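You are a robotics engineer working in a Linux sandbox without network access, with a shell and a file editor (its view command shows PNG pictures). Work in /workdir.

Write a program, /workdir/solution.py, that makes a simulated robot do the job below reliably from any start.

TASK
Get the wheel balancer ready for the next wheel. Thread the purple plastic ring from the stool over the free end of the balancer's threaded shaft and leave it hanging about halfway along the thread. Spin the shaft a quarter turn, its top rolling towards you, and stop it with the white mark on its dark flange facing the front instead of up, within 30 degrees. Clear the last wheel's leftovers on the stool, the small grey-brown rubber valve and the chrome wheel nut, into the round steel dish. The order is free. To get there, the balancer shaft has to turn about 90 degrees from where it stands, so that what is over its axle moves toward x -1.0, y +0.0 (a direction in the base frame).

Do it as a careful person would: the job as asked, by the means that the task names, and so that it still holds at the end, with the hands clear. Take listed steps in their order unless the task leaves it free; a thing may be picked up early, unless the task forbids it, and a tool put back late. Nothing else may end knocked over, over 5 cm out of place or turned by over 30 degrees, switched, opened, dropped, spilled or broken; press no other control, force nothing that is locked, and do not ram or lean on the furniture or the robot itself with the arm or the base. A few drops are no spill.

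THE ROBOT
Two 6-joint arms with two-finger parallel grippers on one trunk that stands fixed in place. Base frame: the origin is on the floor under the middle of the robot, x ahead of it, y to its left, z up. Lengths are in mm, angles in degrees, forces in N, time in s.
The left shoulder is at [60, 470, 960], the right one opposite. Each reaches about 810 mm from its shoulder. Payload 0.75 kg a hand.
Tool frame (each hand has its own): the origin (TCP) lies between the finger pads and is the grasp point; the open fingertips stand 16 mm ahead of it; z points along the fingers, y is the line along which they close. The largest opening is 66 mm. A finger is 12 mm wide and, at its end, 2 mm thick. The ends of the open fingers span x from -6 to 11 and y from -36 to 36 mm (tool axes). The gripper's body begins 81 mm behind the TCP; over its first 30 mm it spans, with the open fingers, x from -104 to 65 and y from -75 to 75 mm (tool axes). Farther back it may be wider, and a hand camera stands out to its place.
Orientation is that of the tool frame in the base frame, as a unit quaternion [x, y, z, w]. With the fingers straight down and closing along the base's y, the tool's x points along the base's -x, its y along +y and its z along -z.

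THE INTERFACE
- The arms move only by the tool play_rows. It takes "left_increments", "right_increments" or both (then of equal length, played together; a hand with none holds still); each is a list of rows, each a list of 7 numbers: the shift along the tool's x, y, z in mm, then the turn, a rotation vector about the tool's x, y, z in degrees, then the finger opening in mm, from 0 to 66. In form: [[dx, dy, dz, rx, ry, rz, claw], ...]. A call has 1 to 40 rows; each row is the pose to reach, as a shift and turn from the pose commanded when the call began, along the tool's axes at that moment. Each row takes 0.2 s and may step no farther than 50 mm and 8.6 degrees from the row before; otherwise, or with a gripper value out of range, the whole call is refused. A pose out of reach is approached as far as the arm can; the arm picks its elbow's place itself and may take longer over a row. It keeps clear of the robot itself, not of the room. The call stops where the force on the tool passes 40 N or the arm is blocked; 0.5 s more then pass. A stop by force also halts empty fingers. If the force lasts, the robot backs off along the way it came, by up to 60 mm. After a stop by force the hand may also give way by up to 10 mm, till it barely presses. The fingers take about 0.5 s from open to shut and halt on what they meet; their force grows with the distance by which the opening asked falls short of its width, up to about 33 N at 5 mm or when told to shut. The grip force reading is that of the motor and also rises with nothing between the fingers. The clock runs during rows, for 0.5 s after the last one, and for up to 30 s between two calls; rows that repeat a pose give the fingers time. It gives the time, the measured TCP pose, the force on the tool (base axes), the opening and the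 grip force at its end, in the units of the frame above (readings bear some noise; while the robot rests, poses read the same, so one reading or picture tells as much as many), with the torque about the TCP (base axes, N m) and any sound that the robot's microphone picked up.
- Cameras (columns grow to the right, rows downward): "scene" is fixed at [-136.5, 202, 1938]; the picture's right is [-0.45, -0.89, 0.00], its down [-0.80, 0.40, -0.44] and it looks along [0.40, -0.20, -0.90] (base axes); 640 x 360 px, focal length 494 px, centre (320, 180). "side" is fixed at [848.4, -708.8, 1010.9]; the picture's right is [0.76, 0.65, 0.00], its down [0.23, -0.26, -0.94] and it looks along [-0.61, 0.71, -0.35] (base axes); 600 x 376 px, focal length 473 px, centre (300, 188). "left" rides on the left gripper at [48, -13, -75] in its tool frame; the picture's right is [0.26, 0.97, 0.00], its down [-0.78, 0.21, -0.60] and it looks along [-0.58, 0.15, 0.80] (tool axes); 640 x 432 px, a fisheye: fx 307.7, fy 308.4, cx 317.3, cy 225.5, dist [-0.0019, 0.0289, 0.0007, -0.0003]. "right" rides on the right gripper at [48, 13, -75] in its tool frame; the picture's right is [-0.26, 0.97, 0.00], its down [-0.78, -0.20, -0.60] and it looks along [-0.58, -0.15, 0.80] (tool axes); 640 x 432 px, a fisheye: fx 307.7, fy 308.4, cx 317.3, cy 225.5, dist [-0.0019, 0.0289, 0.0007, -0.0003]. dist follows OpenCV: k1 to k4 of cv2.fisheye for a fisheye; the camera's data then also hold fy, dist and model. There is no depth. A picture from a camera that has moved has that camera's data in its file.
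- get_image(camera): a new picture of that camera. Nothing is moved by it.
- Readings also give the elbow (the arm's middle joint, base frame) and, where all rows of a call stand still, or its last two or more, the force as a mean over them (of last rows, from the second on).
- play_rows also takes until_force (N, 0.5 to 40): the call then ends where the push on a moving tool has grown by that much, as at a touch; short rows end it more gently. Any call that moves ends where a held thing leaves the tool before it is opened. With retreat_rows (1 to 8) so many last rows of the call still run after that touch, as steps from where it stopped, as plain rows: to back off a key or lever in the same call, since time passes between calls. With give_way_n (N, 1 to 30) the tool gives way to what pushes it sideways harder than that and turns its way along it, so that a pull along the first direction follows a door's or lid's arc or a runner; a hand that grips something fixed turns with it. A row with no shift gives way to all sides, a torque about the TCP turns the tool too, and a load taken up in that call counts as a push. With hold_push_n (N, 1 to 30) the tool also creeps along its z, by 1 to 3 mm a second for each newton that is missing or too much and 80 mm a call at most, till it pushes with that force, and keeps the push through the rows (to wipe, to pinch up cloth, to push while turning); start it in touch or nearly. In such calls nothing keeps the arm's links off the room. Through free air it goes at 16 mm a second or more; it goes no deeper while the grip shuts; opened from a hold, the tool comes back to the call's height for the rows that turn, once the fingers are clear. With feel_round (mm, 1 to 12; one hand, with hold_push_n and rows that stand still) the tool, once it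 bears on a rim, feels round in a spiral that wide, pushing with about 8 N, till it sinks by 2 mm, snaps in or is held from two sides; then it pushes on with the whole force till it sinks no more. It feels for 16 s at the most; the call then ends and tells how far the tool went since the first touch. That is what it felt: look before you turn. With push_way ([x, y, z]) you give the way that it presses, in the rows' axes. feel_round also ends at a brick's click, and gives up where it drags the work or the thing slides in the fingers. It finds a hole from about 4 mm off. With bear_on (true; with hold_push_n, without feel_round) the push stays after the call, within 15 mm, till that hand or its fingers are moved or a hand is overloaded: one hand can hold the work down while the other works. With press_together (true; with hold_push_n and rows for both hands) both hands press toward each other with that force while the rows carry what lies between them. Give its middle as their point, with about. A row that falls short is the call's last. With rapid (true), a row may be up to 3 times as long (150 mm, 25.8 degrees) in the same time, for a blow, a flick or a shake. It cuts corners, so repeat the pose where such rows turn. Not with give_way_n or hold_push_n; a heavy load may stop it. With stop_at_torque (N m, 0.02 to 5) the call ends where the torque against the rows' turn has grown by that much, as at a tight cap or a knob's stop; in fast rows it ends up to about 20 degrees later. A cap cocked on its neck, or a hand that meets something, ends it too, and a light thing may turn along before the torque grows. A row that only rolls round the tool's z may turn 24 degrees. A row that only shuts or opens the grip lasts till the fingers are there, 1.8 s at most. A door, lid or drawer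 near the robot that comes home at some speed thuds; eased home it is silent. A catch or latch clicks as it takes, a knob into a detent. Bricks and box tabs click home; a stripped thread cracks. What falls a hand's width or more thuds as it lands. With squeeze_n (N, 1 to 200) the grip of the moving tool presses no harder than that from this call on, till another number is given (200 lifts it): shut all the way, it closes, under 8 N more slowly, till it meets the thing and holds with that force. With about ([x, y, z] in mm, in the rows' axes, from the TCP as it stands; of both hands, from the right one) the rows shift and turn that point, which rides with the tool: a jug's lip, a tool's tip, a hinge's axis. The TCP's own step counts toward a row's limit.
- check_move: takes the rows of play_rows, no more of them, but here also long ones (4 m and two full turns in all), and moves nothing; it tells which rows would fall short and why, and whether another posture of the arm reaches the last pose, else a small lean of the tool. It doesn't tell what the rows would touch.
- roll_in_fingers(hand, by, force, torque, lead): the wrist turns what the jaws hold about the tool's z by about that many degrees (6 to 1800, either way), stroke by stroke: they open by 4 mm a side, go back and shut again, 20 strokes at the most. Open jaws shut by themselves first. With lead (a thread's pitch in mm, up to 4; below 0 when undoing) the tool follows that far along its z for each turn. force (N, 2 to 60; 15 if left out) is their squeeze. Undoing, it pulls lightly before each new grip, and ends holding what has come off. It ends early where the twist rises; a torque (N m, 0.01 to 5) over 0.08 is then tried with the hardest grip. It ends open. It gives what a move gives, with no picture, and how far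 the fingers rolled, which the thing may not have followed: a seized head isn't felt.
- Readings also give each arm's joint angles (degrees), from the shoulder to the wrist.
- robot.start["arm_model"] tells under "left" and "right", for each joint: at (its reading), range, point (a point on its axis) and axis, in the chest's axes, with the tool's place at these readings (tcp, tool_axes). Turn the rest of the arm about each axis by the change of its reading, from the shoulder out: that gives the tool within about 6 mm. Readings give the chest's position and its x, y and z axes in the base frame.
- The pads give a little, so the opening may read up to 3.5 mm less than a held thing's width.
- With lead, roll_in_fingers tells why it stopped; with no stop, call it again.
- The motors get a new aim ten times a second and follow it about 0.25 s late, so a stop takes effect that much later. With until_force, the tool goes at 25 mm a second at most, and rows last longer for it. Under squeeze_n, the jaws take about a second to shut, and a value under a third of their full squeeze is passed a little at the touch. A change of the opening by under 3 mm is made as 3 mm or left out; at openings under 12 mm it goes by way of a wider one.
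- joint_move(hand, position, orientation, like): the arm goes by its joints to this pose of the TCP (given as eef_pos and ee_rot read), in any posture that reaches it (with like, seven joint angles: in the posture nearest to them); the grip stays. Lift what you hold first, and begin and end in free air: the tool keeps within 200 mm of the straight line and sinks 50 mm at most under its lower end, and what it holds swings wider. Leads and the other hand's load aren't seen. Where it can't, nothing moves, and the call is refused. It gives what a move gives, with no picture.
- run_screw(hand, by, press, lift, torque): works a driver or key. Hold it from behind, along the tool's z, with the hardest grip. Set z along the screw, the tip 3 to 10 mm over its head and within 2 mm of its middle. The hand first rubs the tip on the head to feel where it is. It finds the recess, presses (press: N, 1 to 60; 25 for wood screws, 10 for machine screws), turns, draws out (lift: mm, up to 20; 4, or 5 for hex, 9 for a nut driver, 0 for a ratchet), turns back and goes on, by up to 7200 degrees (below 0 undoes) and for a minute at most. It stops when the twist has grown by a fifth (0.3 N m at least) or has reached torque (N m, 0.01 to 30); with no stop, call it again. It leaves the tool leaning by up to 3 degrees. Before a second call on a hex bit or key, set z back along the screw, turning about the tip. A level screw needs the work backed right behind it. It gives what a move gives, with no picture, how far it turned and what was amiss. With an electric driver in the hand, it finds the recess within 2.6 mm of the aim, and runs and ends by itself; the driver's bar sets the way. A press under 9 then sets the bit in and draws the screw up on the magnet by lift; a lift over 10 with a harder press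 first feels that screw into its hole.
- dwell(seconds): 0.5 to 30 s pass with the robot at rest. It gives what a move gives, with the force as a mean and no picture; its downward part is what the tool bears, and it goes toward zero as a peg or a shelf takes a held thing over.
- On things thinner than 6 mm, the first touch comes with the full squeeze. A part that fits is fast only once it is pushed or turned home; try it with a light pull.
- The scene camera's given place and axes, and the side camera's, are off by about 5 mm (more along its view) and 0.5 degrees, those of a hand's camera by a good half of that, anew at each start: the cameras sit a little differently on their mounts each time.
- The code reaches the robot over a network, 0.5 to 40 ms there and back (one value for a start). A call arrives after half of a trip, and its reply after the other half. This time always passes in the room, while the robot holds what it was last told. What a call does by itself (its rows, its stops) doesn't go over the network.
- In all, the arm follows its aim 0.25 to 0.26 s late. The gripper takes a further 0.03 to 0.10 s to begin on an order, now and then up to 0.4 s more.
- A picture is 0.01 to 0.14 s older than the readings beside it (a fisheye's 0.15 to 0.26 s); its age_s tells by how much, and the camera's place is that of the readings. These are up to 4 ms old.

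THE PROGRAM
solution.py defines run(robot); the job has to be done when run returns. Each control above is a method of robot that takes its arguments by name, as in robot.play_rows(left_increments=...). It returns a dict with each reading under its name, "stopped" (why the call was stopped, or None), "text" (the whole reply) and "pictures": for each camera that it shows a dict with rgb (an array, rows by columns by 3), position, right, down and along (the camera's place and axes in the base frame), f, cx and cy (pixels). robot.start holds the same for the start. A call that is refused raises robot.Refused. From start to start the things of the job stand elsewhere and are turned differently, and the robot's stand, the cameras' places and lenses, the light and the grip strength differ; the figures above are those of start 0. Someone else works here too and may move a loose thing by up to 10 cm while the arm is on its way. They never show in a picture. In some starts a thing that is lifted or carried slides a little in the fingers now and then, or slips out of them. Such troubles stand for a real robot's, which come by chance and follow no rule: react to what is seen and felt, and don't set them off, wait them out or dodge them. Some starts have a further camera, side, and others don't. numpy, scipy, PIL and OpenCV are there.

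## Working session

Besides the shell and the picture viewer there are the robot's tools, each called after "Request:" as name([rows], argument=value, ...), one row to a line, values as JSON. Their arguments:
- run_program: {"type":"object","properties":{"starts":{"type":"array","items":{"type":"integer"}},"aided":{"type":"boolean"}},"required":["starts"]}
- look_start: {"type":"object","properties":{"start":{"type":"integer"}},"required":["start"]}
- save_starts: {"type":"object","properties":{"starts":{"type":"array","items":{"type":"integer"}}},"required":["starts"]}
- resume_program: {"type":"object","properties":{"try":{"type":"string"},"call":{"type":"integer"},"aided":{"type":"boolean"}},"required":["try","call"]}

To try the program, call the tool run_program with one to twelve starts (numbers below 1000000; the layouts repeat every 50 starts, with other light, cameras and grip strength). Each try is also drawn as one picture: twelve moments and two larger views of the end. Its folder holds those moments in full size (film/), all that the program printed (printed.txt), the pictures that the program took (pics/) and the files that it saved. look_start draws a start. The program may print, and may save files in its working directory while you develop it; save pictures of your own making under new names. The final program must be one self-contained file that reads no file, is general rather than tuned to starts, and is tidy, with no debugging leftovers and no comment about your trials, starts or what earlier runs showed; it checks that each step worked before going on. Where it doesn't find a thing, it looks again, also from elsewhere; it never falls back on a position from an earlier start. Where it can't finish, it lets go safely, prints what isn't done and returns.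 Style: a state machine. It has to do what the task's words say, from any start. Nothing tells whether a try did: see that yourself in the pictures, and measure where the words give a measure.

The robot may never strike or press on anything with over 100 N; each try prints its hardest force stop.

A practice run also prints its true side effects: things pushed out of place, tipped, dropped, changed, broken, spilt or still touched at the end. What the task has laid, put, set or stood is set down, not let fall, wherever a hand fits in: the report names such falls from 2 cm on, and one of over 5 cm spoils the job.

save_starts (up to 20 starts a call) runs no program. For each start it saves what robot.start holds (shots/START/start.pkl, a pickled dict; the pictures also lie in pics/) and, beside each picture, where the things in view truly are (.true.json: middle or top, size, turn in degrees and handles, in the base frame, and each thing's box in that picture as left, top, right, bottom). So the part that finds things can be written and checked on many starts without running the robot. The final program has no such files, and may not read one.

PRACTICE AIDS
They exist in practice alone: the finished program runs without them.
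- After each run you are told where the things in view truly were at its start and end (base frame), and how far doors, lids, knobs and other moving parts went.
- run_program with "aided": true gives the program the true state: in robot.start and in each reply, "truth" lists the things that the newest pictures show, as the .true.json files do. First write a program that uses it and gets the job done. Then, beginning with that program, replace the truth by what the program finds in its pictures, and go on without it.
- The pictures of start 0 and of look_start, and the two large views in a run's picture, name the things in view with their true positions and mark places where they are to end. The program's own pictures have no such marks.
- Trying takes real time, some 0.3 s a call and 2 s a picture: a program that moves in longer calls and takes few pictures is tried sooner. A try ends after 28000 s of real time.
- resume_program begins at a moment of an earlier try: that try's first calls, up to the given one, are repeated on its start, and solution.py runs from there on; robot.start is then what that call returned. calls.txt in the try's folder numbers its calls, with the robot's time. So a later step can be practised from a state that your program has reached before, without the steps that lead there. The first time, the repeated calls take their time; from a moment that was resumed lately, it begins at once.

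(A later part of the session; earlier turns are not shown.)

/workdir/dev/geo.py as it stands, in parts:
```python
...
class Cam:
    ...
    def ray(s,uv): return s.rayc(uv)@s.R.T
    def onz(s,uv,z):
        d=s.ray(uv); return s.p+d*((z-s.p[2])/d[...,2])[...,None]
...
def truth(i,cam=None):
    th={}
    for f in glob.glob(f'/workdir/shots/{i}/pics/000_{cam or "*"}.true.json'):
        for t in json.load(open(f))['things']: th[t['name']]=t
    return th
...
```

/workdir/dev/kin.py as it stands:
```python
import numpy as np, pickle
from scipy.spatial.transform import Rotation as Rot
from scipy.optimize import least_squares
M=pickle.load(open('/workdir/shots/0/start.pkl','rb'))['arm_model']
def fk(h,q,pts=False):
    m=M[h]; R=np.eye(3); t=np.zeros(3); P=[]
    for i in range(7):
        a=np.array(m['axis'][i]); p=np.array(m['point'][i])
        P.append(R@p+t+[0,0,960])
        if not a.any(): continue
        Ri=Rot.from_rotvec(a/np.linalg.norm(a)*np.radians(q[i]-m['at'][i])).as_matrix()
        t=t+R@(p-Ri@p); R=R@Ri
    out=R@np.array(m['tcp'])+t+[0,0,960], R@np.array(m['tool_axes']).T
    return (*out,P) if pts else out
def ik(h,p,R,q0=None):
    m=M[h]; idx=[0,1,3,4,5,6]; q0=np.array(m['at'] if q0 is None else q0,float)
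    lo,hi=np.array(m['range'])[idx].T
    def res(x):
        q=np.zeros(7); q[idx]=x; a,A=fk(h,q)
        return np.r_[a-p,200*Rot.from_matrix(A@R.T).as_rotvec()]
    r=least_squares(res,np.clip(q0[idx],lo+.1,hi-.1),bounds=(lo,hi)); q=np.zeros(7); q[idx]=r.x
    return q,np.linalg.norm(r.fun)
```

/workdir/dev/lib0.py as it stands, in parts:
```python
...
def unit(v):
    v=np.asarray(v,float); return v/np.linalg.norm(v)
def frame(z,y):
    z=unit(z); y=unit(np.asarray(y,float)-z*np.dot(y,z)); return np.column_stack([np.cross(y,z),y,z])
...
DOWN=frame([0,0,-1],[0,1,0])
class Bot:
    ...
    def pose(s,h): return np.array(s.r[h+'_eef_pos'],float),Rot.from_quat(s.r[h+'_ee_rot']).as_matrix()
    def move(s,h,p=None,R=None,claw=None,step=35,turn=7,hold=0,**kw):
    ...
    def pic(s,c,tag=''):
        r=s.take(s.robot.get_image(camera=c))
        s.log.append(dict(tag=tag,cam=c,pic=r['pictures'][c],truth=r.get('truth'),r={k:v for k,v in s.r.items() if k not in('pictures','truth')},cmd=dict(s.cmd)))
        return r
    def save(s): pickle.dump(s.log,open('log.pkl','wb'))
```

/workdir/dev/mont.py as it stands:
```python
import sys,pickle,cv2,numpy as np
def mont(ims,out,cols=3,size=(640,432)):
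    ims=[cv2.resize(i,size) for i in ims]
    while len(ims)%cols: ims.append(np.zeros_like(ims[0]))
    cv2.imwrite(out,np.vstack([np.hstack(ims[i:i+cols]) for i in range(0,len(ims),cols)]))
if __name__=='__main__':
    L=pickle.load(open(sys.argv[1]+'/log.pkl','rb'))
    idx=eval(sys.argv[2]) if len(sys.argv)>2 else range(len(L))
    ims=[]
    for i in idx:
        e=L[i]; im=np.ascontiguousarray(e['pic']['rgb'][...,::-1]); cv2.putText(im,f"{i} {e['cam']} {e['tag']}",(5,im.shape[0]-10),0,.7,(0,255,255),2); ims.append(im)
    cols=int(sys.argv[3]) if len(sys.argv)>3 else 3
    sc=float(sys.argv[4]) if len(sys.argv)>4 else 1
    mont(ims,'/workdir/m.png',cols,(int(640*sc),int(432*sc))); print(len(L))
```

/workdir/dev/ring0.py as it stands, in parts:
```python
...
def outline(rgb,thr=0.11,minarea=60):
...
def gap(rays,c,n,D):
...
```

```bash
cd /workdir/dev; python3 - <<'E'
import kin,pickle,numpy as np
np.set_printoptions(precision=2,suppress=True,linewidth=200,floatmode='fixed',sign=' ')
data,M,s=pickle.load(open('../runs/005_start1/data.pkl','rb')); kin.M=M
idx=[0,1,3,4,5,6]; prev=None
for k,(h,p,R,r) in enumerate(data):
    q=np.array(r[h+'_joint angles']); qc,e=kin.ik(h,p,R,q)
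    a,A=kin.fk(h,q)
    if prev is not None and (k<26 or 46<k<72): print(h[0],'dqc',(qc-prev[0])[idx],'dq',(q-prev[1])[idx],'lag',(qc-q)[idx],'fkerr',np.round(np.linalg.norm(a-r[h+'_eef_pos']),1))
    prev=qc,q
E
```

```text
r dqc [ 0.00  0.00  0.00  0.00  0.00  0.00] dq [ 0.00  0.00  0.00  0.00  0.00  0.00] lag [ 0.33  0.94 -0.06 -0.06 -0.05  0.56] fkerr 0.6
r dqc [ 0.14 -0.36  0.11 -0.00  0.26  0.14] dq [ 0.00  0.00  0.00  0.00  0.00  0.00] lag [ 0.47  0.58  0.05 -0.06  0.21  0.69] fkerr 0.6
r dqc [-0.50  0.77 -0.36 -0.00 -0.42 -0.50] dq [-0.10  0.50  0.00  0.00  0.00 -0.10] lag [ 0.06  0.86 -0.31 -0.06 -0.21  0.29] fkerr 0.2
r dqc [-4.07 -0.89  2.71 -0.00 -1.83 -4.07] dq [-3.90  0.00  2.20  0.10 -1.90 -4.00] lag [-0.10 -0.03  0.20 -0.16 -0.13  0.22] fkerr 0.3
r dqc [ 0.07 -0.07  0.43  0.00 -0.36  0.07] dq [ 0.00  0.00  0.30  0.00 -0.30  0.00] lag [-0.03 -0.10  0.33 -0.16 -0.19  0.29] fkerr 0.4
r dqc [ 0.77  0.66 -1.12  0.00  0.46  0.77] dq [ 0.70  0.00 -0.40  0.00  0.00  0.60] lag [ 0.03  0.56 -0.39 -0.16  0.27  0.46] fkerr 0.6
r dqc [-0.56  0.16 -0.68 -0.00  0.53 -0.56] dq [-0.60  0.00 -0.50  0.00  0.50 -0.50] lag [ 0.07  0.71 -0.57 -0.16  0.30  0.40] fkerr 0.8
r dqc [-0.66  0.77  0.25  0.00 -1.02 -0.66] dq [-0.50  0.60  0.00  0.00 -0.30 -0.60] lag [-0.09  0.88 -0.32 -0.16 -0.42  0.34] fkerr 0.4
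r dqc [ 0.37  0.78  0.42  0.00 -1.20  0.37] dq [ 0.20  1.00  0.00  0.00 -1.20  0.30] lag [ 0.08  0.67  0.09 -0.16 -0.42  0.41] fkerr 0.3
r dqc [ 0.00  0.00  0.00  0.00  0.00  0.00] dq [ 0.00  0.00  0.00  0.00  0.00  0.00] lag [ 0.08  0.67  0.09 -0.16 -0.42  0.41] fkerr 0.3
r dqc [ 0.27 -0.08 -0.04  0.00  0.13  0.27] dq [ 0.10  0.00  0.00  0.00  0.00  0.20] lag [ 0.25  0.58  0.05 -0.16 -0.29  0.48] fkerr 0.4
r dqc [-0.18  0.04 -0.02 -0.00 -0.02 -0.18] dq [ 0.00  0.00  0.00  0.00  0.00  0.00] lag [ 0.07  0.63  0.03 -0.16 -0.31  0.30] fkerr 0.6
r dqc [-1.39 -1.14 -3.64 -0.01  4.78 -1.38] dq [-1.10  0.10 -3.30  0.00  4.30 -1.20] lag [-0.21 -0.61 -0.32 -0.16  0.17  0.12] fkerr 0.6
r dqc [ 0.10  0.43 -1.11 -0.00  0.69  0.10] dq [-0.10  0.00 -1.10  0.00  0.60 -0.10] lag [-0.02 -0.19 -0.33 -0.16  0.26  0.32] fkerr 0.6
r dqc [ 3.07 -1.65 -3.12  0.00  4.77  3.07] dq [ 2.90 -0.50 -3.10 -0.40  4.90  3.50] lag [ 0.15 -1.34 -0.35  0.24  0.13 -0.11] fkerr 0.3
r dqc [ 0.57  2.29 -0.29  0.00 -2.00  0.57] dq [ 0.60  0.20 -0.30  0.00 -1.40  0.50] lag [ 0.12  0.75 -0.35  0.24 -0.47 -0.05] fkerr 0.6
r dqc [-2.08 -1.50  1.56 -0.00 -0.06 -2.08] dq [-1.70  0.00  0.90  0.00 -0.10 -1.80] lag [-0.26 -0.75  0.31  0.24 -0.43 -0.33] fkerr 0.2
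r dqc [ 1.13  2.50 -0.77  0.00 -1.73  1.13] dq [ 0.70  0.70  0.00  0.00 -1.90  0.80] lag [ 0.17  1.06 -0.46  0.24 -0.26  0.00] fkerr 0.3
r dqc [ 0.00  0.00  0.00  0.00  0.00  0.00] dq [ 0.00  0.00  0.00  0.00  0.00  0.00] lag [ 0.17  1.06 -0.46  0.24 -0.26  0.00] fkerr 0.2
r dqc [-0.20 -0.55  0.32 -0.00  0.22 -0.20] dq [ 0.00  0.00  0.00  0.00  0.00  0.00] lag [-0.02  0.51 -0.14  0.24 -0.04 -0.19] fkerr 0.2
r dqc [ 0.91  0.02  0.91  0.00 -0.93  0.91] dq [ 0.70  0.00  0.80  0.00 -0.70  0.80] lag [ 0.19  0.53 -0.03  0.24 -0.26 -0.08] fkerr 0.4
r dqc [-0.00  0.76 -0.54  0.00 -0.22 -0.00] dq [ 0.00  0.40  0.00  0.00 -0.20  0.00] lag [ 0.19  0.89 -0.57  0.24 -0.28 -0.08] fkerr 0.3
r dqc [ 0.27 -0.33 -0.25 -0.00  0.58  0.27] dq [ 0.30  0.00 -0.50  0.00  0.10  0.20] lag [ 0.16  0.56 -0.32  0.24  0.20 -0.01] fkerr 0.2
r dqc [-2.43  0.89  0.61 -0.00 -1.50 -2.43] dq [-2.00  1.00  0.00  0.00 -1.10 -2.00] lag [-0.28  0.45  0.29  0.24 -0.21 -0.45] fkerr 0.4
r dqc [ 0.02 -0.90  0.00 -0.00  0.90  0.02] dq [-0.10  0.00  0.00  0.00  0.30 -0.10] lag [-0.16 -0.45  0.30  0.24  0.39 -0.32] fkerr 0.2
l dqc [-0.02  0.44 -0.30 -0.06 -0.13  0.09] dq [-0.10  0.00  0.10  0.00 -0.20  0.00] lag [-0.32 -0.13 -0.06 -0.08 -0.21 -0.38] fkerr 0.1
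l dqc [ 0.13  0.15 -0.98  0.32  0.72 -0.50] dq [ 0.00  0.00 -0.30  0.20  0.30 -0.50] lag [-0.19  0.02 -0.74  0.04  0.21 -0.39] fkerr 0.6
l dqc [ 0.16  1.46 -2.30  0.32  0.75 -0.48] dq [ 0.00  1.00 -2.60  0.40  0.70 -0.60] lag [-0.03  0.48 -0.44 -0.04  0.27 -0.26] fkerr 0.4
l dqc [ 0.18  0.92 -2.04  0.40  0.99 -0.65] dq [ 0.00  1.10 -2.30  0.40  1.10 -0.80] lag [ 0.15  0.30 -0.18 -0.04  0.15 -0.11] fkerr 0.4
l dqc [ 0.61  1.22 -2.77  0.49  1.58 -0.56] dq [ 0.60  1.00 -2.70  0.50  1.70 -0.60] lag [ 0.17  0.52 -0.25 -0.05  0.03 -0.07] fkerr 0.5
l dqc [ 0.29  0.76 -1.23  0.14  0.54 -0.08] dq [ 0.20  0.90 -1.60  0.20  0.60 -0.30] lag [ 0.25  0.38  0.12 -0.11 -0.02  0.15] fkerr 0.5
l dqc [ 0.02  1.49  0.62 -0.72 -1.66  1.48] dq [ 0.10  1.60  0.00 -0.50 -1.30  1.10] lag [ 0.17  0.27  0.73 -0.33 -0.39  0.53] fkerr 0.4
l dqc [-0.57 -0.51  0.39  0.08 -0.22 -0.57] dq [-0.30  0.00  0.40  0.00 -0.30  0.00] lag [-0.10 -0.25  0.73 -0.25 -0.31 -0.04] fkerr 0.4
l dqc [ 0.00  0.00  0.00  0.00  0.00  0.00] dq [ 0.00  0.00  0.00  0.00  0.00  0.00] lag [-0.10 -0.25  0.73 -0.25 -0.31 -0.04] fkerr 0.4
l dqc [-1.20 -0.69 -0.11  0.37 -0.05 -1.59] dq [-1.10  0.00  0.20  0.20 -0.10 -1.60] lag [-0.19 -0.93  0.41 -0.08 -0.26 -0.03] fkerr 0.1
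l dqc [ 0.87  3.55 -9.62  1.81  5.38 -3.33] dq [ 0.40  2.30 -9.00  1.80  4.90 -3.40] lag [ 0.27  0.31 -0.21 -0.07  0.22  0.04] fkerr 0.7
l dqc [ 0.04  0.19 -0.08 -0.04 -0.07  0.11] dq [ 0.20  0.00 -0.10  0.00  0.00  0.00] lag [ 0.12  0.51 -0.19 -0.10  0.15  0.15] fkerr 0.3
l dqc [-0.29  1.17 -1.84  0.21  0.38 -0.68] dq [ 0.00  1.50 -2.20  0.20  0.60 -0.50] lag [-0.17  0.18  0.17 -0.09 -0.06 -0.02] fkerr 0.4
l dqc [-0.07 -3.19  6.00 -0.79 -2.32  1.77] dq [ 0.00 -0.20  4.20 -0.40 -1.60  1.00] lag [-0.23 -2.81  1.98 -0.48 -0.78  0.75] fkerr 0.4
l dqc [ 0.18  0.95 -1.52  0.15  0.56 -0.22] dq [ 0.00  0.00  0.00  0.00  0.00  0.10] lag [-0.05 -1.86  0.45 -0.33 -0.22  0.43] fkerr 0.4
l dqc [ 0.09 -0.42 -1.10  0.42  1.29 -0.91] dq [ 0.00 -0.10 -0.40  0.10  0.80 -0.40] lag [ 0.04 -2.19 -0.25 -0.01  0.27 -0.09] fkerr 0.3
l dqc [ 0.42  0.17 -0.06 -0.08  0.14  0.43] dq [ 0.20  0.00 -0.40  0.00  0.40  0.00] lag [ 0.26 -2.02  0.09 -0.08  0.01  0.35] fkerr 0.4
l dqc [ 0.00  0.00  0.00  0.00  0.00  0.00] dq [ 0.00  0.00  0.00  0.00  0.00  0.00] lag [ 0.26 -2.02  0.09 -0.08  0.01  0.35] fkerr 0.4
l dqc [ 0.48  1.38 -0.87 -0.19 -0.14  0.75] dq [ 0.60  0.00 -0.80  0.00  0.00  0.60] lag [ 0.14 -0.64  0.02 -0.28 -0.13  0.49] fkerr 0.9
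l dqc [-0.58 -0.67  1.91 -0.29 -1.34  0.31] dq [-0.30  0.00  1.10 -0.20 -1.00  0.40] lag [-0.14 -1.30  0.83 -0.37 -0.46  0.40] fkerr 0.5
l dqc [ 0.41 -0.45  0.09  0.06  0.52  0.11] dq [ 0.10  0.00  0.00  0.00  0.10  0.10] lag [ 0.16 -1.76  0.92 -0.31 -0.04  0.42] fkerr 0.6
l dqc [-0.61 -3.21  7.43 -1.28 -3.72  2.33] dq [-0.30 -2.50  6.90 -1.20 -3.10  2.20] lag [-0.14 -2.47  1.45 -0.38 -0.66  0.55] fkerr 0.5
l dqc [-0.05 -1.83  3.72 -0.67 -1.52  1.30] dq [-0.10 -2.30  4.40 -0.70 -1.80  1.40] lag [-0.09 -2.01  0.77 -0.36 -0.38  0.44] fkerr 0.1
l dqc [ 0.52 -0.89 -1.98  0.97  2.57 -1.57] dq [ 0.10 -1.30 -0.50  0.60  1.90 -1.20] lag [ 0.33 -1.59 -0.71  0.01  0.29  0.07] fkerr 0.6
l dqc [ 1.29 -0.60  0.37 -0.02  0.92  0.94] dq [ 1.40 -0.50 -0.20  0.00  1.00  0.60] lag [ 0.22 -1.69 -0.14 -0.01  0.20  0.42] fkerr 0.4
```

```bash
cd /workdir; cat > dev/lib1.py <<'E'
from scipy.optimize import least_squares
from scipy import ndimage as ndi
def nudge(b,h,dp=(0,0,0),R=None,**kw):
    p,R0=b.cmd[h]; return b.move(h,p+dp,R0 if R is None else R,**kw)
def servo(b,h,p,tol=1.5,n=4,**kw):
    for k in range(n):
        e=p-b.pose(h)[0]
        if np.linalg.norm(e)<tol: break
        nudge(b,h,e,hold=2,step=15,**kw)
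def ringfit(cam,c0,n0,sn=0.1):
    P,m=outline(cam.rgb,0.08); P=P[::max(1,len(P)//300)]; rays=cam.ray(P)
    A=frame(n0,[.3,.5,.81])
    if c0 is None: c0=cam.onz(P.mean(0),640)
    def res(x):
        n=unit(A@[x[3],x[4],1.])
        return np.r_[gap(rays,x[:3],n,(29.0,33.6,36.5,2)),x[3:]/sn]
    x=np.r_[c0-cam.p,0,0]
    u=unit(rays.mean(0))
    for fs in (8,2,.5):
        r=least_squares(res,x,loss='cauchy',f_scale=fs,x_scale=[1,1,1,.02,.02]); x=r.x
    return x[:3]+cam.p,unit(A@[x[3],x[4],1.]),np.median(abs(r.fun))
E
cat > dev/e3.py <<'E'
def run(robot):
    b=Bot(robot); h='right'
    X,P,_=b.truth['balancer shaft']['pivot']
    ring=np.array(b.truth['purple hub ring']['centre'])
    b.move(h,ring+[0,-31,90],DOWN,claw=26,hold=3)
    for height in (25,):
        cam=Cam(b.pic(h,'ring')['pictures'][h]); c,n,q=ringfit(cam,None,[0,0,1]); print('ring',c,n*57,q)
        servo(b,h,c+[0,-31,11.5+height])
    cam=Cam(b.pic(h,'ring')['pictures'][h]); c,n,q=ringfit(cam,c,[0,0,1]); print('ring',c,n*57,q)
    servo(b,h,c+[0,-31,11.5+8],n=1)
    for k in range(5): nudge(b,h,[0,0,-3],hold=2)
    b.pic(h,'down'); b.pic('side')
    b.move(h,claw=0,hold=4); b.pic(h,'shut')
    nudge(b,h,[0,0,70],hold=2,step=15); cam=Cam(b.pic(h,'lifted')['pictures'][h]); print(b.truth['purple hub ring'])
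    p,R=b.pose(h); c,n,q=ringfit(cam,p+R@[0,31,11.5],-R[:,2]); print('in hand',R.T@(c-p),R.T@n*57,q)
    ct,nt=R.T@(c-p),R.T@n
    H=np.array([X-60,P-455,775.]); u=unit([H[0]-60,H[1]-470,0]); t=np.radians(45)
    zl=u*np.cos(t)+[0,0,-np.sin(t)]; zr=-u*np.sin(t)+[0,0,-np.cos(t)]
    RR=frame(zr,-zl); RL=frame(zl,zr)
    b.move(h,H-RR@ct,RR,hold=3)
    cam=Cam(b.pic(h,'present')['pictures'][h])
    p,R=b.pose(h); c,n,q=ringfit(cam,p+R@ct,R@nt); print('in hand',R.T@(c-p),R.T@n*57,q,c,b.truth['purple hub ring'])
    h='left'
    b.move(h,c-zl*110,RL,claw=30,hold=3)
    for d in (75,55,42,42):
        cam=Cam(b.pic(h,'approach')['pictures'][h]); c,n,q=ringfit(cam,c,n); p,R=b.pose(h); print('left sees',R.T@(c-p),R.T@n*57,q)
        servo(b,h,c-R[:,2]*d,n=2)
    b.pic('right','before'); b.pic('side')
    b.move(h,claw=0,hold=4); b.pic(h,'shut'); b.pic('right','shut')
    b.move('right',claw=20,hold=3)
    nudge(b,'right',-zr*60,hold=2,step=15); b.pic('right','let go')
    cam=Cam(b.pic(h,'holds')['pictures'][h]); c,n,q=ringfit(cam,c,n); p,R=b.pose(h); print('left holds',R.T@(c-p),R.T@n*57,q,b.truth['purple hub ring'])
    a=np.radians(35); RT=frame([np.sin(a),0,-np.cos(a)],[0,1,0])
    b.move(h,np.array([X,P-330,790])-RT[:,2]*42,RT,hold=3); b.pic(h,'over tip'); b.pic('side')
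    b.move(h,np.array([X,P-335,700])-RT[:,2]*42,RT,hold=3); b.pic(h,'at tip'); b.pic('side'); print(b.truth['purple hub ring'])
    b.save()
E
(cat dev/lib0.py dev/lib1.py; sed -n '/^class Cam/,/^def start/p' dev/geo.py | head -n -1; tail -n +2 dev/ring0.py) > dev/base.py; cat dev/base.py dev/e3.py > solution.py
```

```text
(no output)
```

Request:
run_program(starts=[0], aided=true)

```text
start 0: the program crashed; ended at 24 s after 20 calls; force stops 0; side effects: none; picture: runs/006_start0/film.png
truly, at the start (base frame, mm): purple hub ring middle [322.0, -241.0, 640.0], turned 135.0 degrees; balancer shaft thread top [420.0, 90.0, 718.0], turned 0.0 degrees; balancer shaft middle [420.0, 234.0, 700.0], turned to 0.0 degrees (shut 0.0, open 360.0); perished snap-in valve middle [495.0, -376.0, 644.0], turned -169.0 degrees; top dish top [472.0, -252.0, 649.0], turned -7.0 degrees; chrome wheel nut middle [447.0, -377.0, 650.0], turned -44.0 degrees; steel parts dish middle [472.0, -252.0, 660.0], turned -7.0 degrees; balancer hood middle [716.0, 201.0, 844.0], turned to 72.0 degrees (shut 0.0, open 72.0)
truly, at the end (base frame, mm): purple hub ring middle [353.0, -297.0, 640.0], turned 133.0 degrees; balancer shaft thread top [420.0, 90.0, 718.0], turned 0.0 degrees; balancer shaft middle [420.0, 234.0, 700.0], turned to 0.0 degrees (shut 0.0, open 360.0); perished snap-in valve middle [495.0, -376.0, 644.0], turned -169.0 degrees; top dish top [472.0, -252.0, 649.0], turned -7.0 degrees; chrome wheel nut middle [447.0, -377.0, 650.0], turned -44.0 degrees; steel parts dish middle [472.0, -252.0, 660.0], turned -7.0 degrees; workshop stool middle [400.0, -300.0, 318.0], turned -90.0 degrees; balancer hood middle [716.0, 201.0, 844.0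], turned to 72.0 degrees (shut 0.0, open 72.0)
truly, parts that move: balancer shaft turns from 0 (shut) to 360 (open) degrees: 0 at the start, 0 to 0 on the way, 0 at the end; balancer hood turns from 0 (shut) to 72 (open) degrees: 72 at the start, 72 to 72 on the way, 72 at the end
t [-0.3 -0.1 -0.2] F [-4.1, -2.4, 7.5] w 25.9 0.0 J [36.2, 38.0, 0.0, 123.2, -0.9, 19.0, 37.2] None []
ring [ 274.1 -235.5  755.3] [-0.1  0.7 57. ] 0.0045340813495120535
right t 11.6 cmd [ 272.2 -266.4  771.8] off [ 2.1 -2.1 -5. ] rot [-0.7  0.2 -0.1] F [8.5, 6.9, -11.1] w 25.9 0.0 J [43.5, 17.8, 0.0, 132.6, -0.7, 30.3, 44.1] None []
right t 12.7 cmd [ 272.2 -266.4  768.8] off [ 1.9 -2.3 -2. ] rot [-0.8  0.2 -0.1] F [8.4, 7.3, -3.6] w 25.9 0.2 J [43.5, 17.7, 0.0, 132.7, -0.7, 30.3, 44.1] None []
right t 13.9 cmd [ 272.2 -266.4  765.8] off [ 3.8 -0.6  1. ] rot [-0.2 -0.3 -0.1] F [3.3, 2.7, 3.7] w 25.9 0.1 J [43.5, 17.7, 0.0, 132.7, -0.7, 29.5, 44.1] None []
right t 15.0 cmd [ 272.2 -266.4  762.8] off [ 4.3 -0.1  2.8] rot [ 0.  -0.5 -0.1] F [1.4, 1.2, 6.2] w 25.9 0.0 J [43.5, 18.0, 0.0, 132.7, -0.7, 29.0, 44.2] None []
right t 16.1 cmd [ 272.2 -266.4  759.8] off [ 4.4 -0.1  3.1] rot [-0.1 -0.5 -0.1] F [1.3, 0.5, 6.5] w 25.9 0.1 J [43.5, 18.5, 0.0, 132.7, -0.8, 28.5, 44.2] None []
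right t 17.2 cmd [ 272.2 -266.4  756.8] off [4.5 0.2 3.7] rot [ 0.  -0.5 -0.1] F [1.5, 0.8, 8.1] w 25.9 0.1 J [43.5, 19.0, 0.0, 132.7, -0.8, 28.0, 44.2] None []
right t 19.0 cmd [ 272.2 -266.4  756.8] off [5.1 0.9 3.5] rot [ 0.3 -0.7 -0.1] F [4.3, 4.7, 5.5] w 0.0 25.5 J [43.5, 19.0, 0.0, 132.8, -0.5, 27.6, 43.9] None []
right t 20.9 cmd [ 272.2 -266.4  826.8] off [-2.7 -4.9 -6. ] rot [-1.1  0.8  0. ] F [-2.2, -2.7, -10.9] w 0.0 25.9 J [43.7, 7.7, 0.0, 132.0, -0.4, 41.7, 43.9] None []
{'name': 'purple hub ring', 'centre': [353.0, -297.0, 640.0], 'size': [71.0, 62.0, 9.0], 'yaw': 133.0, 'tilt': 0, 'foot_top_z': [635.0, 644.0]}
in hand [ 16.1  29.3 -80.3] [  0.8  -0.4 -57. ] 0.004533705812097111
right t 23.9 cmd [ 359.8 -155.5  697.5] off [ 0.8 -1.6  0.1] rot [-0.7 -0.2  0.2] F [-12.3, -5.5, 8.7] w 0.0 25.3 J [27.4, 49.9, 0.0, 103.1, 67.1, 49.3, -53.1] None []
Traceback (most recent call last):
  File "solution.py", line 137, in run
    p,R=b.pose(h); c,n,q=ringfit(cam,p+R@ct,R@nt); print('in hand',R.T@(c-p),R.T@n*57,q,c,b.truth['purple hub ring'])
                         ~~~~~~~^^^^^^^^^^^^^^^^^
  File "solution.py", line 51, in ringfit
    P,m=outline(cam.rgb,0.08); P=P[::max(1,len(P)//300)]; rays=cam.ray(P)
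    ^^^
TypeError: cannot unpack non-iterable NoneType object
```

```bash
cd /workdir; head -12 runs/006_start0/printed.txt; python3 - <<'E'
import sys,glob,cv2; sys.path.insert(0,'dev')
from mont import mont
mont([cv2.imread(f) for f in sorted(glob.glob('runs/006_start0/pics/*right.png'))[:6]],'m.png',3,(512,346))
E
```

```text
right t 3.0 cmd [ 322. -272.  730.] off [ 1.1 -4.5  3.5] rot [-0.6  0.1 -0.1] F [-8.6, -7.6, 7.2] w 25.9 0.0 J [36.5, 27.2, 0.0, 125.4, -0.6, 27.8, 37.1] None []
ring [ 323.7 -247.1  639.9] [ 1.2 -0.8 57. ] 0.10919114377237449
right t 5.1 cmd [ 322.6 -273.6  672.9] off [ 0.8 -2.8  3.3] rot [-0.6  0.1 -0.1] F [-7.5, -6.5, 8.5] w 25.9 0.1 J [36.5, 38.0, 0.0, 123.2, -0.9, 19.2, 37.4] None []
right t 6.2 cmd [ 322.9 -275.4  673.1] off [ 0.6 -0.9  3.1] rot [-0.6  0.1 -0.1] F [-7.9, -4.8, 9.3] w 25.9 0.0 J [36.5, 38.0, 0.0, 123.2, -0.9, 19.2, 37.4] None []
right t 7.3 cmd [ 323.1 -277.2  673.3] off [ 1.8 -0.1  3. ] rot [-0.3 -0.1 -0.2] F [-4.1, -2.4, 7.5] w 25.9 0.0 J [36.2, 38.0, 0.0, 123.2, -0.9, 19.0, 37.2] None []
ring [ 274.1 -235.5  755.3] [-0.1  0.7 57. ] 0.0045340813495120535
right t 11.6 cmd [ 272.2 -266.4  771.8] off [ 2.1 -2.1 -5. ] rot [-0.7  0.2 -0.1] F [8.5, 6.9, -11.1] w 25.9 0.0 J [43.5, 17.8, 0.0, 132.6, -0.7, 30.3, 44.1] None []
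right t 12.7 cmd [ 272.2 -266.4  768.8] off [ 1.9 -2.3 -2. ] rot [-0.8  0.2 -0.1] F [8.4, 7.3, -3.6] w 25.9 0.2 J [43.5, 17.7, 0.0, 132.7, -0.7, 30.3, 44.1] None []
right t 13.9 cmd [ 272.2 -266.4  765.8] off [ 3.8 -0.6  1. ] rot [-0.2 -0.3 -0.1] F [3.3, 2.7, 3.7] w 25.9 0.1 J [43.5, 17.7, 0.0, 132.7, -0.7, 29.5, 44.1] None []
right t 15.0 cmd [ 272.2 -266.4  762.8] off [ 4.3 -0.1  2.8] rot [ 0.  -0.5 -0.1] F [1.4, 1.2, 6.2] w 25.9 0.0 J [43.5, 18.0, 0.0, 132.7, -0.7, 29.0, 44.2] None []
right t 16.1 cmd [ 272.2 -266.4  759.8] off [ 4.4 -0.1  3.1] rot [-0.1 -0.5 -0.1] F [1.3, 0.5, 6.5] w 25.9 0.1 J [43.5, 18.5, 0.0, 132.7, -0.8, 28.5, 44.2] None []
right t 17.2 cmd [ 272.2 -266.4  756.8] off [4.5 0.2 3.7] rot [ 0.  -0.5 -0.1] F [1.5, 0.8, 8.1] w 25.9 0.1 J [43.5, 19.0, 0.0, 132.7, -0.8, 28.0, 44.2] None []
```

View /workdir/m.png

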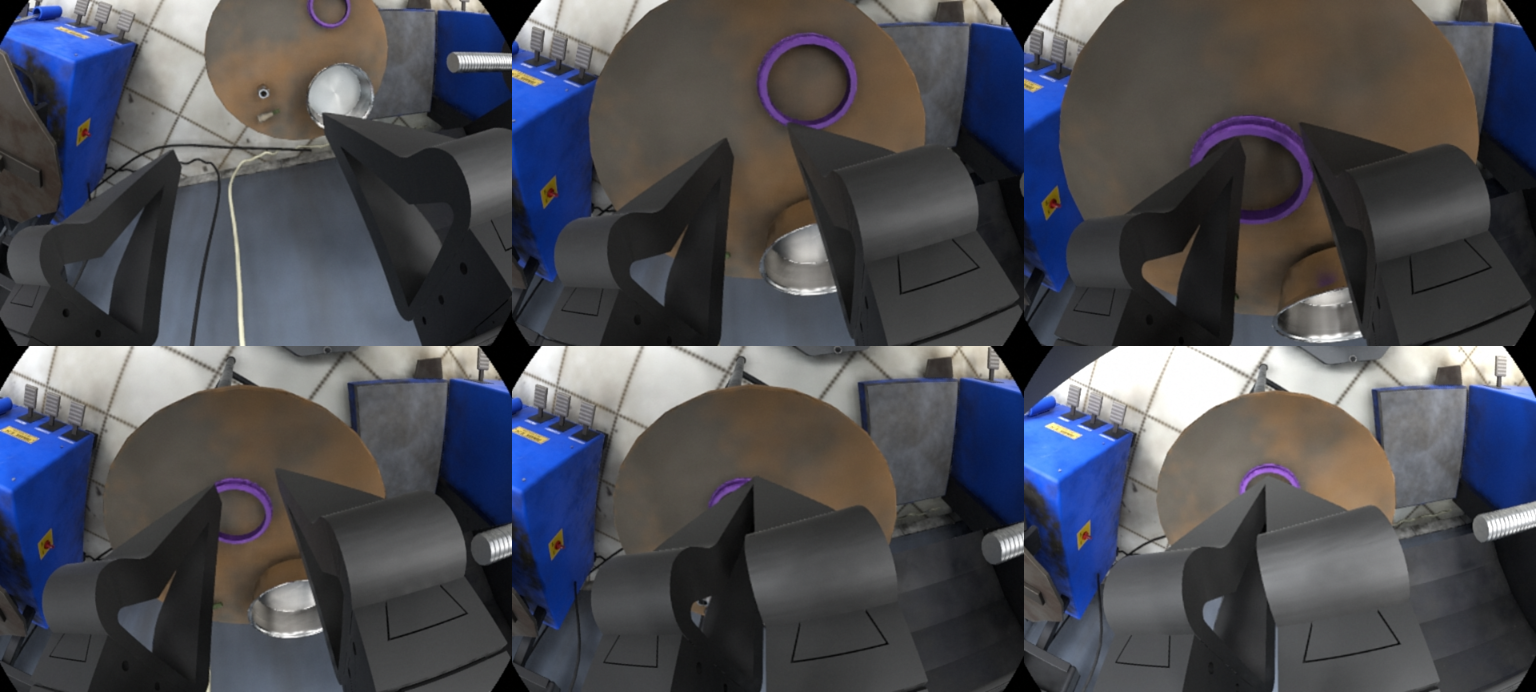

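```bash
cd /workdir; python3 - <<'E'
s=open('dev/lib1.py').read()
s=s.replace("    if c0 is None: c0=cam.onz(P.mean(0),640)\n","""    if c0 is None:
        Q=cam.onz(P,640)[:,:2]
        best=min((least_squares(lambda c:np.linalg.norm(Q-c,axis=1)-33,Q.mean(0)+d,loss='cauchy',f_scale=4) for d in([20,0],[-20,0],[0,20],[0,-20])),key=lambda r:r.cost)
        c0=np.r_[best.x,640]
""").replace("(29.0,33.6,36.5,2)),x[3:]/sn]","(29.0,33.6,36.5,2))*150/np.linalg.norm(x[:3]),x[3:]/sn]")
open('dev/lib1.py','w').write(s)
s=open('dev/e3.py').read()
s=s.replace("for height in (25,):","for height in (45,25,25):").replace("c,n,q=ringfit(cam,c,[0,0,1])","c,n,q=ringfit(cam,None,[0,0,1])")
open('dev/e3.py','w').write(s)
E
(cat dev/lib0.py dev/lib1.py; sed -n '/^class Cam/,/^def start/p' dev/geo.py | head -n -1; tail -n +2 dev/ring0.py) > dev/base.py; cat dev/base.py dev/e3.py > solution.py
```

```text
(no output)
```

Request:
run_program(starts=[0], aided=true)

```text
start 0: the program ran to its end; ended at 50 s after 50 calls; force stops 1, the hardest at 68 N; side effects: hub ring purple on the floor; picture: runs/007_start0/film.png
truly, at the start (base frame, mm): purple hub ring middle [322.0, -241.0, 640.0], turned 135.0 degrees; balancer shaft thread top [420.0, 90.0, 718.0], turned 0.0 degrees; balancer shaft middle [420.0, 234.0, 700.0], turned to 0.0 degrees (shut 0.0, open 360.0); perished snap-in valve middle [495.0, -376.0, 644.0], turned -169.0 degrees; top dish top [472.0, -252.0, 649.0], turned -7.0 degrees; chrome wheel nut middle [447.0, -377.0, 650.0], turned -44.0 degrees; steel parts dish middle [472.0, -252.0, 660.0], turned -7.0 degrees; balancer hood middle [716.0, 201.0, 844.0], turned to 72.0 degrees (shut 0.0, open 72.0)
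truly, at the end (base frame, mm): balancer shaft thread top [420.0, 90.0, 718.0], turned 0.0 degrees; balancer shaft middle [420.0, 234.0, 700.0], turned to 0.0 degrees (shut 0.0, open 360.0); perished snap-in valve middle [492.0, -377.0, 644.0], turned -170.0 degrees; top dish top [471.0, -253.0, 649.0], turned -8.0 degrees; chrome wheel nut middle [445.0, -377.0, 650.0], turned -44.0 degrees; steel parts dish middle [471.0, -253.0, 660.0], turned -8.0 degrees; workshop stool middle [398.0, -300.0, 318.0], turned -91.0 degrees; balancer hood middle [716.0, 201.0, 844.0], turned to 72.0 degrees (shut 0.0, open 72.0)
truly, parts that move: balancer shaft turns from 0 (shut) to 360 (open) degrees: 0 at the start, 0 to 0 on the way, 0 at the end; balancer hood turns from 0 (shut) to 72 (open) degrees: 72 at the start, 72 to 72 on the way, 72 at the end
t sees [ 13.8 -16.   80.9] [  4.2 -51.8 -23.5] 0.9137065545296137
left t 31.5 cmd [ 324.4 -149.7  868.1] off [2.4 1.2 4.9] rot [-0.3 -0.3  0.1] F [-7.1, 20.0, 1.2] w 30.0 0.1 J [67.0, 45.2, 0.0, 67.6, -2.8, 21.8, 93.4] None []
left t 32.6 cmd [ 325.2 -152.1  873.1] off [2.8 0.9 4.8] rot [-0.4 -0.4  0.1] F [-8.4, 20.9, 1.5] w 30.0 0.0 J [67.0, 45.3, 0.0, 66.3, -2.8, 22.9, 93.3] None []
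left sees [ 8.  -9.4 55.1] [  9.4 -49.9 -25.8] 0.8614807632004371
left t 35.2 cmd [ 320.6 -161.5  879.8] off [1.9 1.4 4. ] rot [-0.3 -0.3  0.1] F [-8.4, 21.7, 0.7] w 30.0 0.2 J [67.9, 46.2, 0.0, 63.3, -4.0, 25.1, 95.0] None []
left sees [ 2.3 -4.5 52.8] [ 11.6 -49.4 -26. ] 1.0006343286200656
left t 37.8 cmd [ 323.  -172.3  875.4] off [2.6 1.3 4.3] rot [-0.3 -0.3  0.1] F [-8.0, 22.8, 1.2] w 30.0 0.1 J [68.0, 49.2, 0.0, 58.5, -3.9, 27.0, 95.0] None []
left sees [ 0.8  1.  47.8] [ 12.2 -51.  -22.3] 1.2920994130040944
left t 40.5 cmd [ 323.7 -175.8  870.6] off [1.6 1.6 4.4] rot [-0.2 -0.3  0.1] F [-8.4, 23.9, 1.5] w 30.0 0.0 J [68.2, 50.2, 0.0, 57.4, -4.2, 27.1, 95.3] None []
left t 42.3 cmd [ 323.7 -175.8  870.6] off [1.6 1.1 4.4] rot [-0.2 -0.5  0.3] F [-6.9, 24.1, 1.1] w 0.0 25.7 J [68.3, 50.4, 0.0, 57.1, -4.8, 27.4, 95.9] None []
right t 44.7 cmd [ 365.1 -224.2  764.5] off [ 2.  -6.9  9.6] rot [-1.   0.3 -0.4] F [-2.2, 0.7, 0.2] w 20.0 0.0 J [17.1, 35.2, 0.0, 112.5, 56.4, 56.2, -49.5] None []
right t 46.4 cmd [ 382.6 -262.9  806.9] off [-4.4 -5.9 -1. ] rot [-1.1  1.9 -0.3] F [-4.9, 0.2, -10.0] w 20.0 0.0 J [11.1, 31.1, 0.0, 111.6, 49.8, 63.1, -46.1] None []
solution.py:61: RuntimeWarning: Mean of empty slice.
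  u=unit(rays.mean(0))
  ret = um.true_divide(
left holds [-0.8 -0.2 42.2] [ 12.1 -51.  -22.4] 0.0 {'name': 'purple hub ring', 'centre': [272.0, -87.0, 22.0], 'size': [71.0, 62.0, 9.0], 'yaw': -80.0, 'tilt': 29, 'foot_top_z': [-5.0, 48.0]}
left t 49.2 cmd [395.9 -70.  824.4] off [ 2.  -1.8  4.2] rot [-0.5 -0.3  0.3] F [-10.7, 28.9, 2.1] w 0.0 26.3 J [67.7, 61.2, 0.0, 40.5, -35.2, 67.5, 78.7] None []
left t 50.4 cmd [395.9 -75.  734.4] off [ 1.6  1.6 13.4] rot [ 0.1 -0.1  0. ] F [-10.6, 24.7, 7.6] w 0.0 25.9 J [67.7, 70.4, 0.0, 37.7, -36.8, 62.6, 82.4] None []
{'name': 'purple hub ring', 'centre': [272.0, -87.0, 22.0], 'size': [71.0, 62.0, 9.0], 'yaw': -80.0, 'tilt': 29, 'foot_top_z': [-5.0, 48.0]}
```

```bash
cd /workdir; head -32 runs/007_start0/printed.txt | cut -c1-230;  python3 dev/mont.py runs/007_start0 "range(3,18)" 4 .75
```

```text
right t 3.0 cmd [ 322. -272.  730.] off [ 1.1 -4.5  3.5] rot [-0.6  0.1 -0.1] F [-8.6, -7.6, 7.2] w 25.9 0.0 J [36.5, 27.2, 0.0, 125.4, -0.6, 27.8, 37.1] None []
ring [ 323.7 -247.2  639.9] [ 1.3 -1.  57. ] 0.09496704906403622
right t 5.0 cmd [ 322.6 -273.7  692.9] off [ 0.9 -2.5  2.5] rot [-0.6  0.1 -0.1] F [-8.2, -6.4, 8.0] w 25.9 0.1 J [36.5, 34.3, 0.0, 124.1, -0.7, 22.0, 37.2] None []
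right t 6.1 cmd [ 322.8 -275.6  693.9] off [ 1.4 -1.4  1.6] rot [-0.6  0.1 -0.2] F [-4.4, -2.7, 5.6] w 25.9 0.0 J [36.3, 34.3, 0.0, 124.1, -0.7, 22.0, 37.2] None []
right t 7.2 cmd [ 322.3 -276.8  694.8] off [ 2.4 -0.6  0.7] rot [-0.5  0.1 -0.2] F [1.2, 0.9, 2.5] w 25.9 0.0 J [36.2, 34.3, 0.0, 124.1, -0.7, 21.9, 37.1] None []
right t 8.3 cmd [ 321.3 -277.6  695.7] off [ 3.2 -0.  -0.3] rot [-0.5  0.1 -0.2] F [8.2, 6.5, -2.7] w 25.9 0.1 J [36.2, 34.3, 0.0, 124.2, -0.7, 21.8, 37.1] None []
ring [ 323.7 -245.8  638.7] [ 0.5  0.2 57. ] 0.13202726737842194
right t 10.0 cmd [ 320.4 -276.8  675.5] off [ 0.9 -2.9  2.9] rot [-0.5  0.  -0.1] F [-6.5, -6.1, 8.3] w 25.9 0.0 J [36.3, 37.3, 0.0, 124.2, -0.9, 18.8, 37.2] None []
right t 11.2 cmd [ 322.8 -273.9  672.4] off [ 1.4 -2.3  1.7] rot [-0.3 -0.1 -0.2] F [-7.2, -6.3, 8.0] w 25.9 0.0 J [36.4, 38.4, 0.0, 123.1, -0.9, 18.8, 37.4] None []
ring [ 323.7 -245.3  638.7] [ 0.5  0.3 57. ] 0.13491805952589295
ring [ 323.6 -245.2  638.7] [ 0.3  0.7 57. ] 0.12838021162772145
right t 13.4 cmd [ 322.2 -273.9  656.5] off [ 1.8 -2.8  1.5] rot [-0.5  0.1 -0.1] F [-7.4, -5.4, 8.3] w 25.9 0.1 J [36.4, 41.5, 0.0, 122.1, -1.0, 16.8, 37.4] None []
right t 14.5 cmd [ 322.2 -273.9  653.5] off [ 0.8 -2.9  1.6] rot [-0.5  0.1 -0.2] F [-7.3, -6.1, 9.1] w 25.9 0.1 J [36.5, 42.0, 0.0, 122.0, -1.1, 16.4, 37.6] None []
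right t 15.7 cmd [ 322.2 -273.9  650.5] off [ 0.6 -3.   3.2] rot [-0.5  0.1 -0.2] F [-7.5, -5.8, 10.1] w 25.9 0.2 J [36.5, 42.3, 0.0, 122.0, -1.1, 16.1, 37.6] None []
right t 16.8 cmd [ 322.2 -273.9  647.5] off [ 0.8 -3.1  3.4] rot [-0.5  0.1 -0.2] F [-8.2, -6.1, 12.6] w 26.3 0.0 J [36.5, 42.8, 0.0, 121.7, -1.1, 15.8, 37.6] None []
right t 17.9 cmd [ 322.2 -273.9  644.5] off [ 0.9 -3.   6.3] rot [-0.5  0.1 -0.2] F [-12.9, -7.0, 24.6] w 26.3 1.6 J [36.5, 42.8, 0.0, 121.7, -1.1, 15.8, 37.6] None []
right t 19.0 cmd [ 322.2 -273.9  641.5] off [ 1.  -2.9  9.2] rot [-0.5  0.  -0.2] F [-16.8, -13.0, 33.2] w 26.6 2.5 J [36.5, 42.8, 0.0, 121.7, -1.2, 15.8, 37.7] None []
right t 19.8 cmd [ 322.2 -273.9  641.5] off [ 3.7 -6.1 10.2] rot [-0.6  0.  -0.3] F [0.8, 2.5, -0.1] w 21.5 0.0 J [35.8, 42.7, 0.0, 121.7, -1.5, 16.0, 37.5] stopped in row 1 (right hand): the force on the tool passed its limit at 
right t 21.8 cmd [ 322.2 -273.9  711.5] off [ 1.5 -8.   4.2] rot [-1.   0.9 -0.3] F [9.4, 8.2, -13.7] w 0.0 29.6 J [35.7, 30.5, 0.0, 124.9, -0.5, 26.0, 36.3] None []
{'name': 'purple hub ring', 'centre': [330.0, -250.0, 704.0], 'size': [71.0, 62.0, 9.0], 'yaw': 122.0, 'tilt': 1, 'foot_top_z': [699.0, 709.0]}
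in hand [-7.3 27.7 12.9] [  0.5  -1.  -57. ] 0.18857071669414313
right t 25.1 cmd [ 365.1 -224.2  764.5] off [ 2.4 -7.   9.3] rot [-1.1  0.2 -0.3] F [-12.9, -2.9, 6.6] w 0.0 29.9 J [17.1, 35.2, 0.0, 112.5, 56.3, 56.0, -49.5] None []
in hand [-7.8 27.8 13.9] [  1.1  -1.1 -57. ] 0.373782233465846 [ 362.7 -200.9  783.1] {'name': 'purple hub ring', 'centre': [363.0, -202.0, 787.0], 'size': [71.0, 62.0, 9.0], 'yaw': 155.0, 'tilt': 44, 'foot_top_z': [751.0, 823.0]}
left t 28.4 cmd [ 330.7 -130.   860.9] off [ 3.1 -1.1  9.8] rot [-0.5 -0.4  0.1] F [0.8, -4.2, 5.6] w 30.0 0.1 J [65.5, 42.7, 0.0, 72.9, 0.1, 18.8, 89.7] None []
left sees [ 13.8 -16.   80.9] [  4.2 -51.8 -23.5] 0.9137065545296137
left t 31.5 cmd [ 324.4 -149.7  868.1] off [2.4 1.2 4.9] rot [-0.3 -0.3  0.1] F [-7.1, 20.0, 1.2] w 30.0 0.1 J [67.0, 45.2, 0.0, 67.6, -2.8, 21.8, 93.4] None []
left t 32.6 cmd [ 325.2 -152.1  873.1] off [2.8 0.9 4.8] rot [-0.4 -0.4  0.1] F [-8.4, 20.9, 1.5] w 30.0 0.0 J [67.0, 45.3, 0.0, 66.3, -2.8, 22.9, 93.3] None []
left sees [ 8.  -9.4 55.1] [  9.4 -49.9 -25.8] 0.8614807632004371
left t 35.2 cmd [ 320.6 -161.5  879.8] off [1.9 1.4 4. ] rot [-0.3 -0.3  0.1] F [-8.4, 21.7, 0.7] w 30.0 0.2 J [67.9, 46.2, 0.0, 63.3, -4.0, 25.1, 95.0] None []
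left sees [ 2.3 -4.5 52.8] [ 11.6 -49.4 -26. ] 1.0006343286200656
left t 37.8 cmd [ 323.  -172.3  875.4] off [2.6 1.3 4.3] rot [-0.3 -0.3  0.1] F [-8.0, 22.8, 1.2] w 30.0 0.1 J [68.0, 49.2, 0.0, 58.5, -3.9, 27.0, 95.0] None []
left sees [ 0.8  1.  47.8] [ 12.2 -51.  -22.3] 1.2920994130040944
23
```

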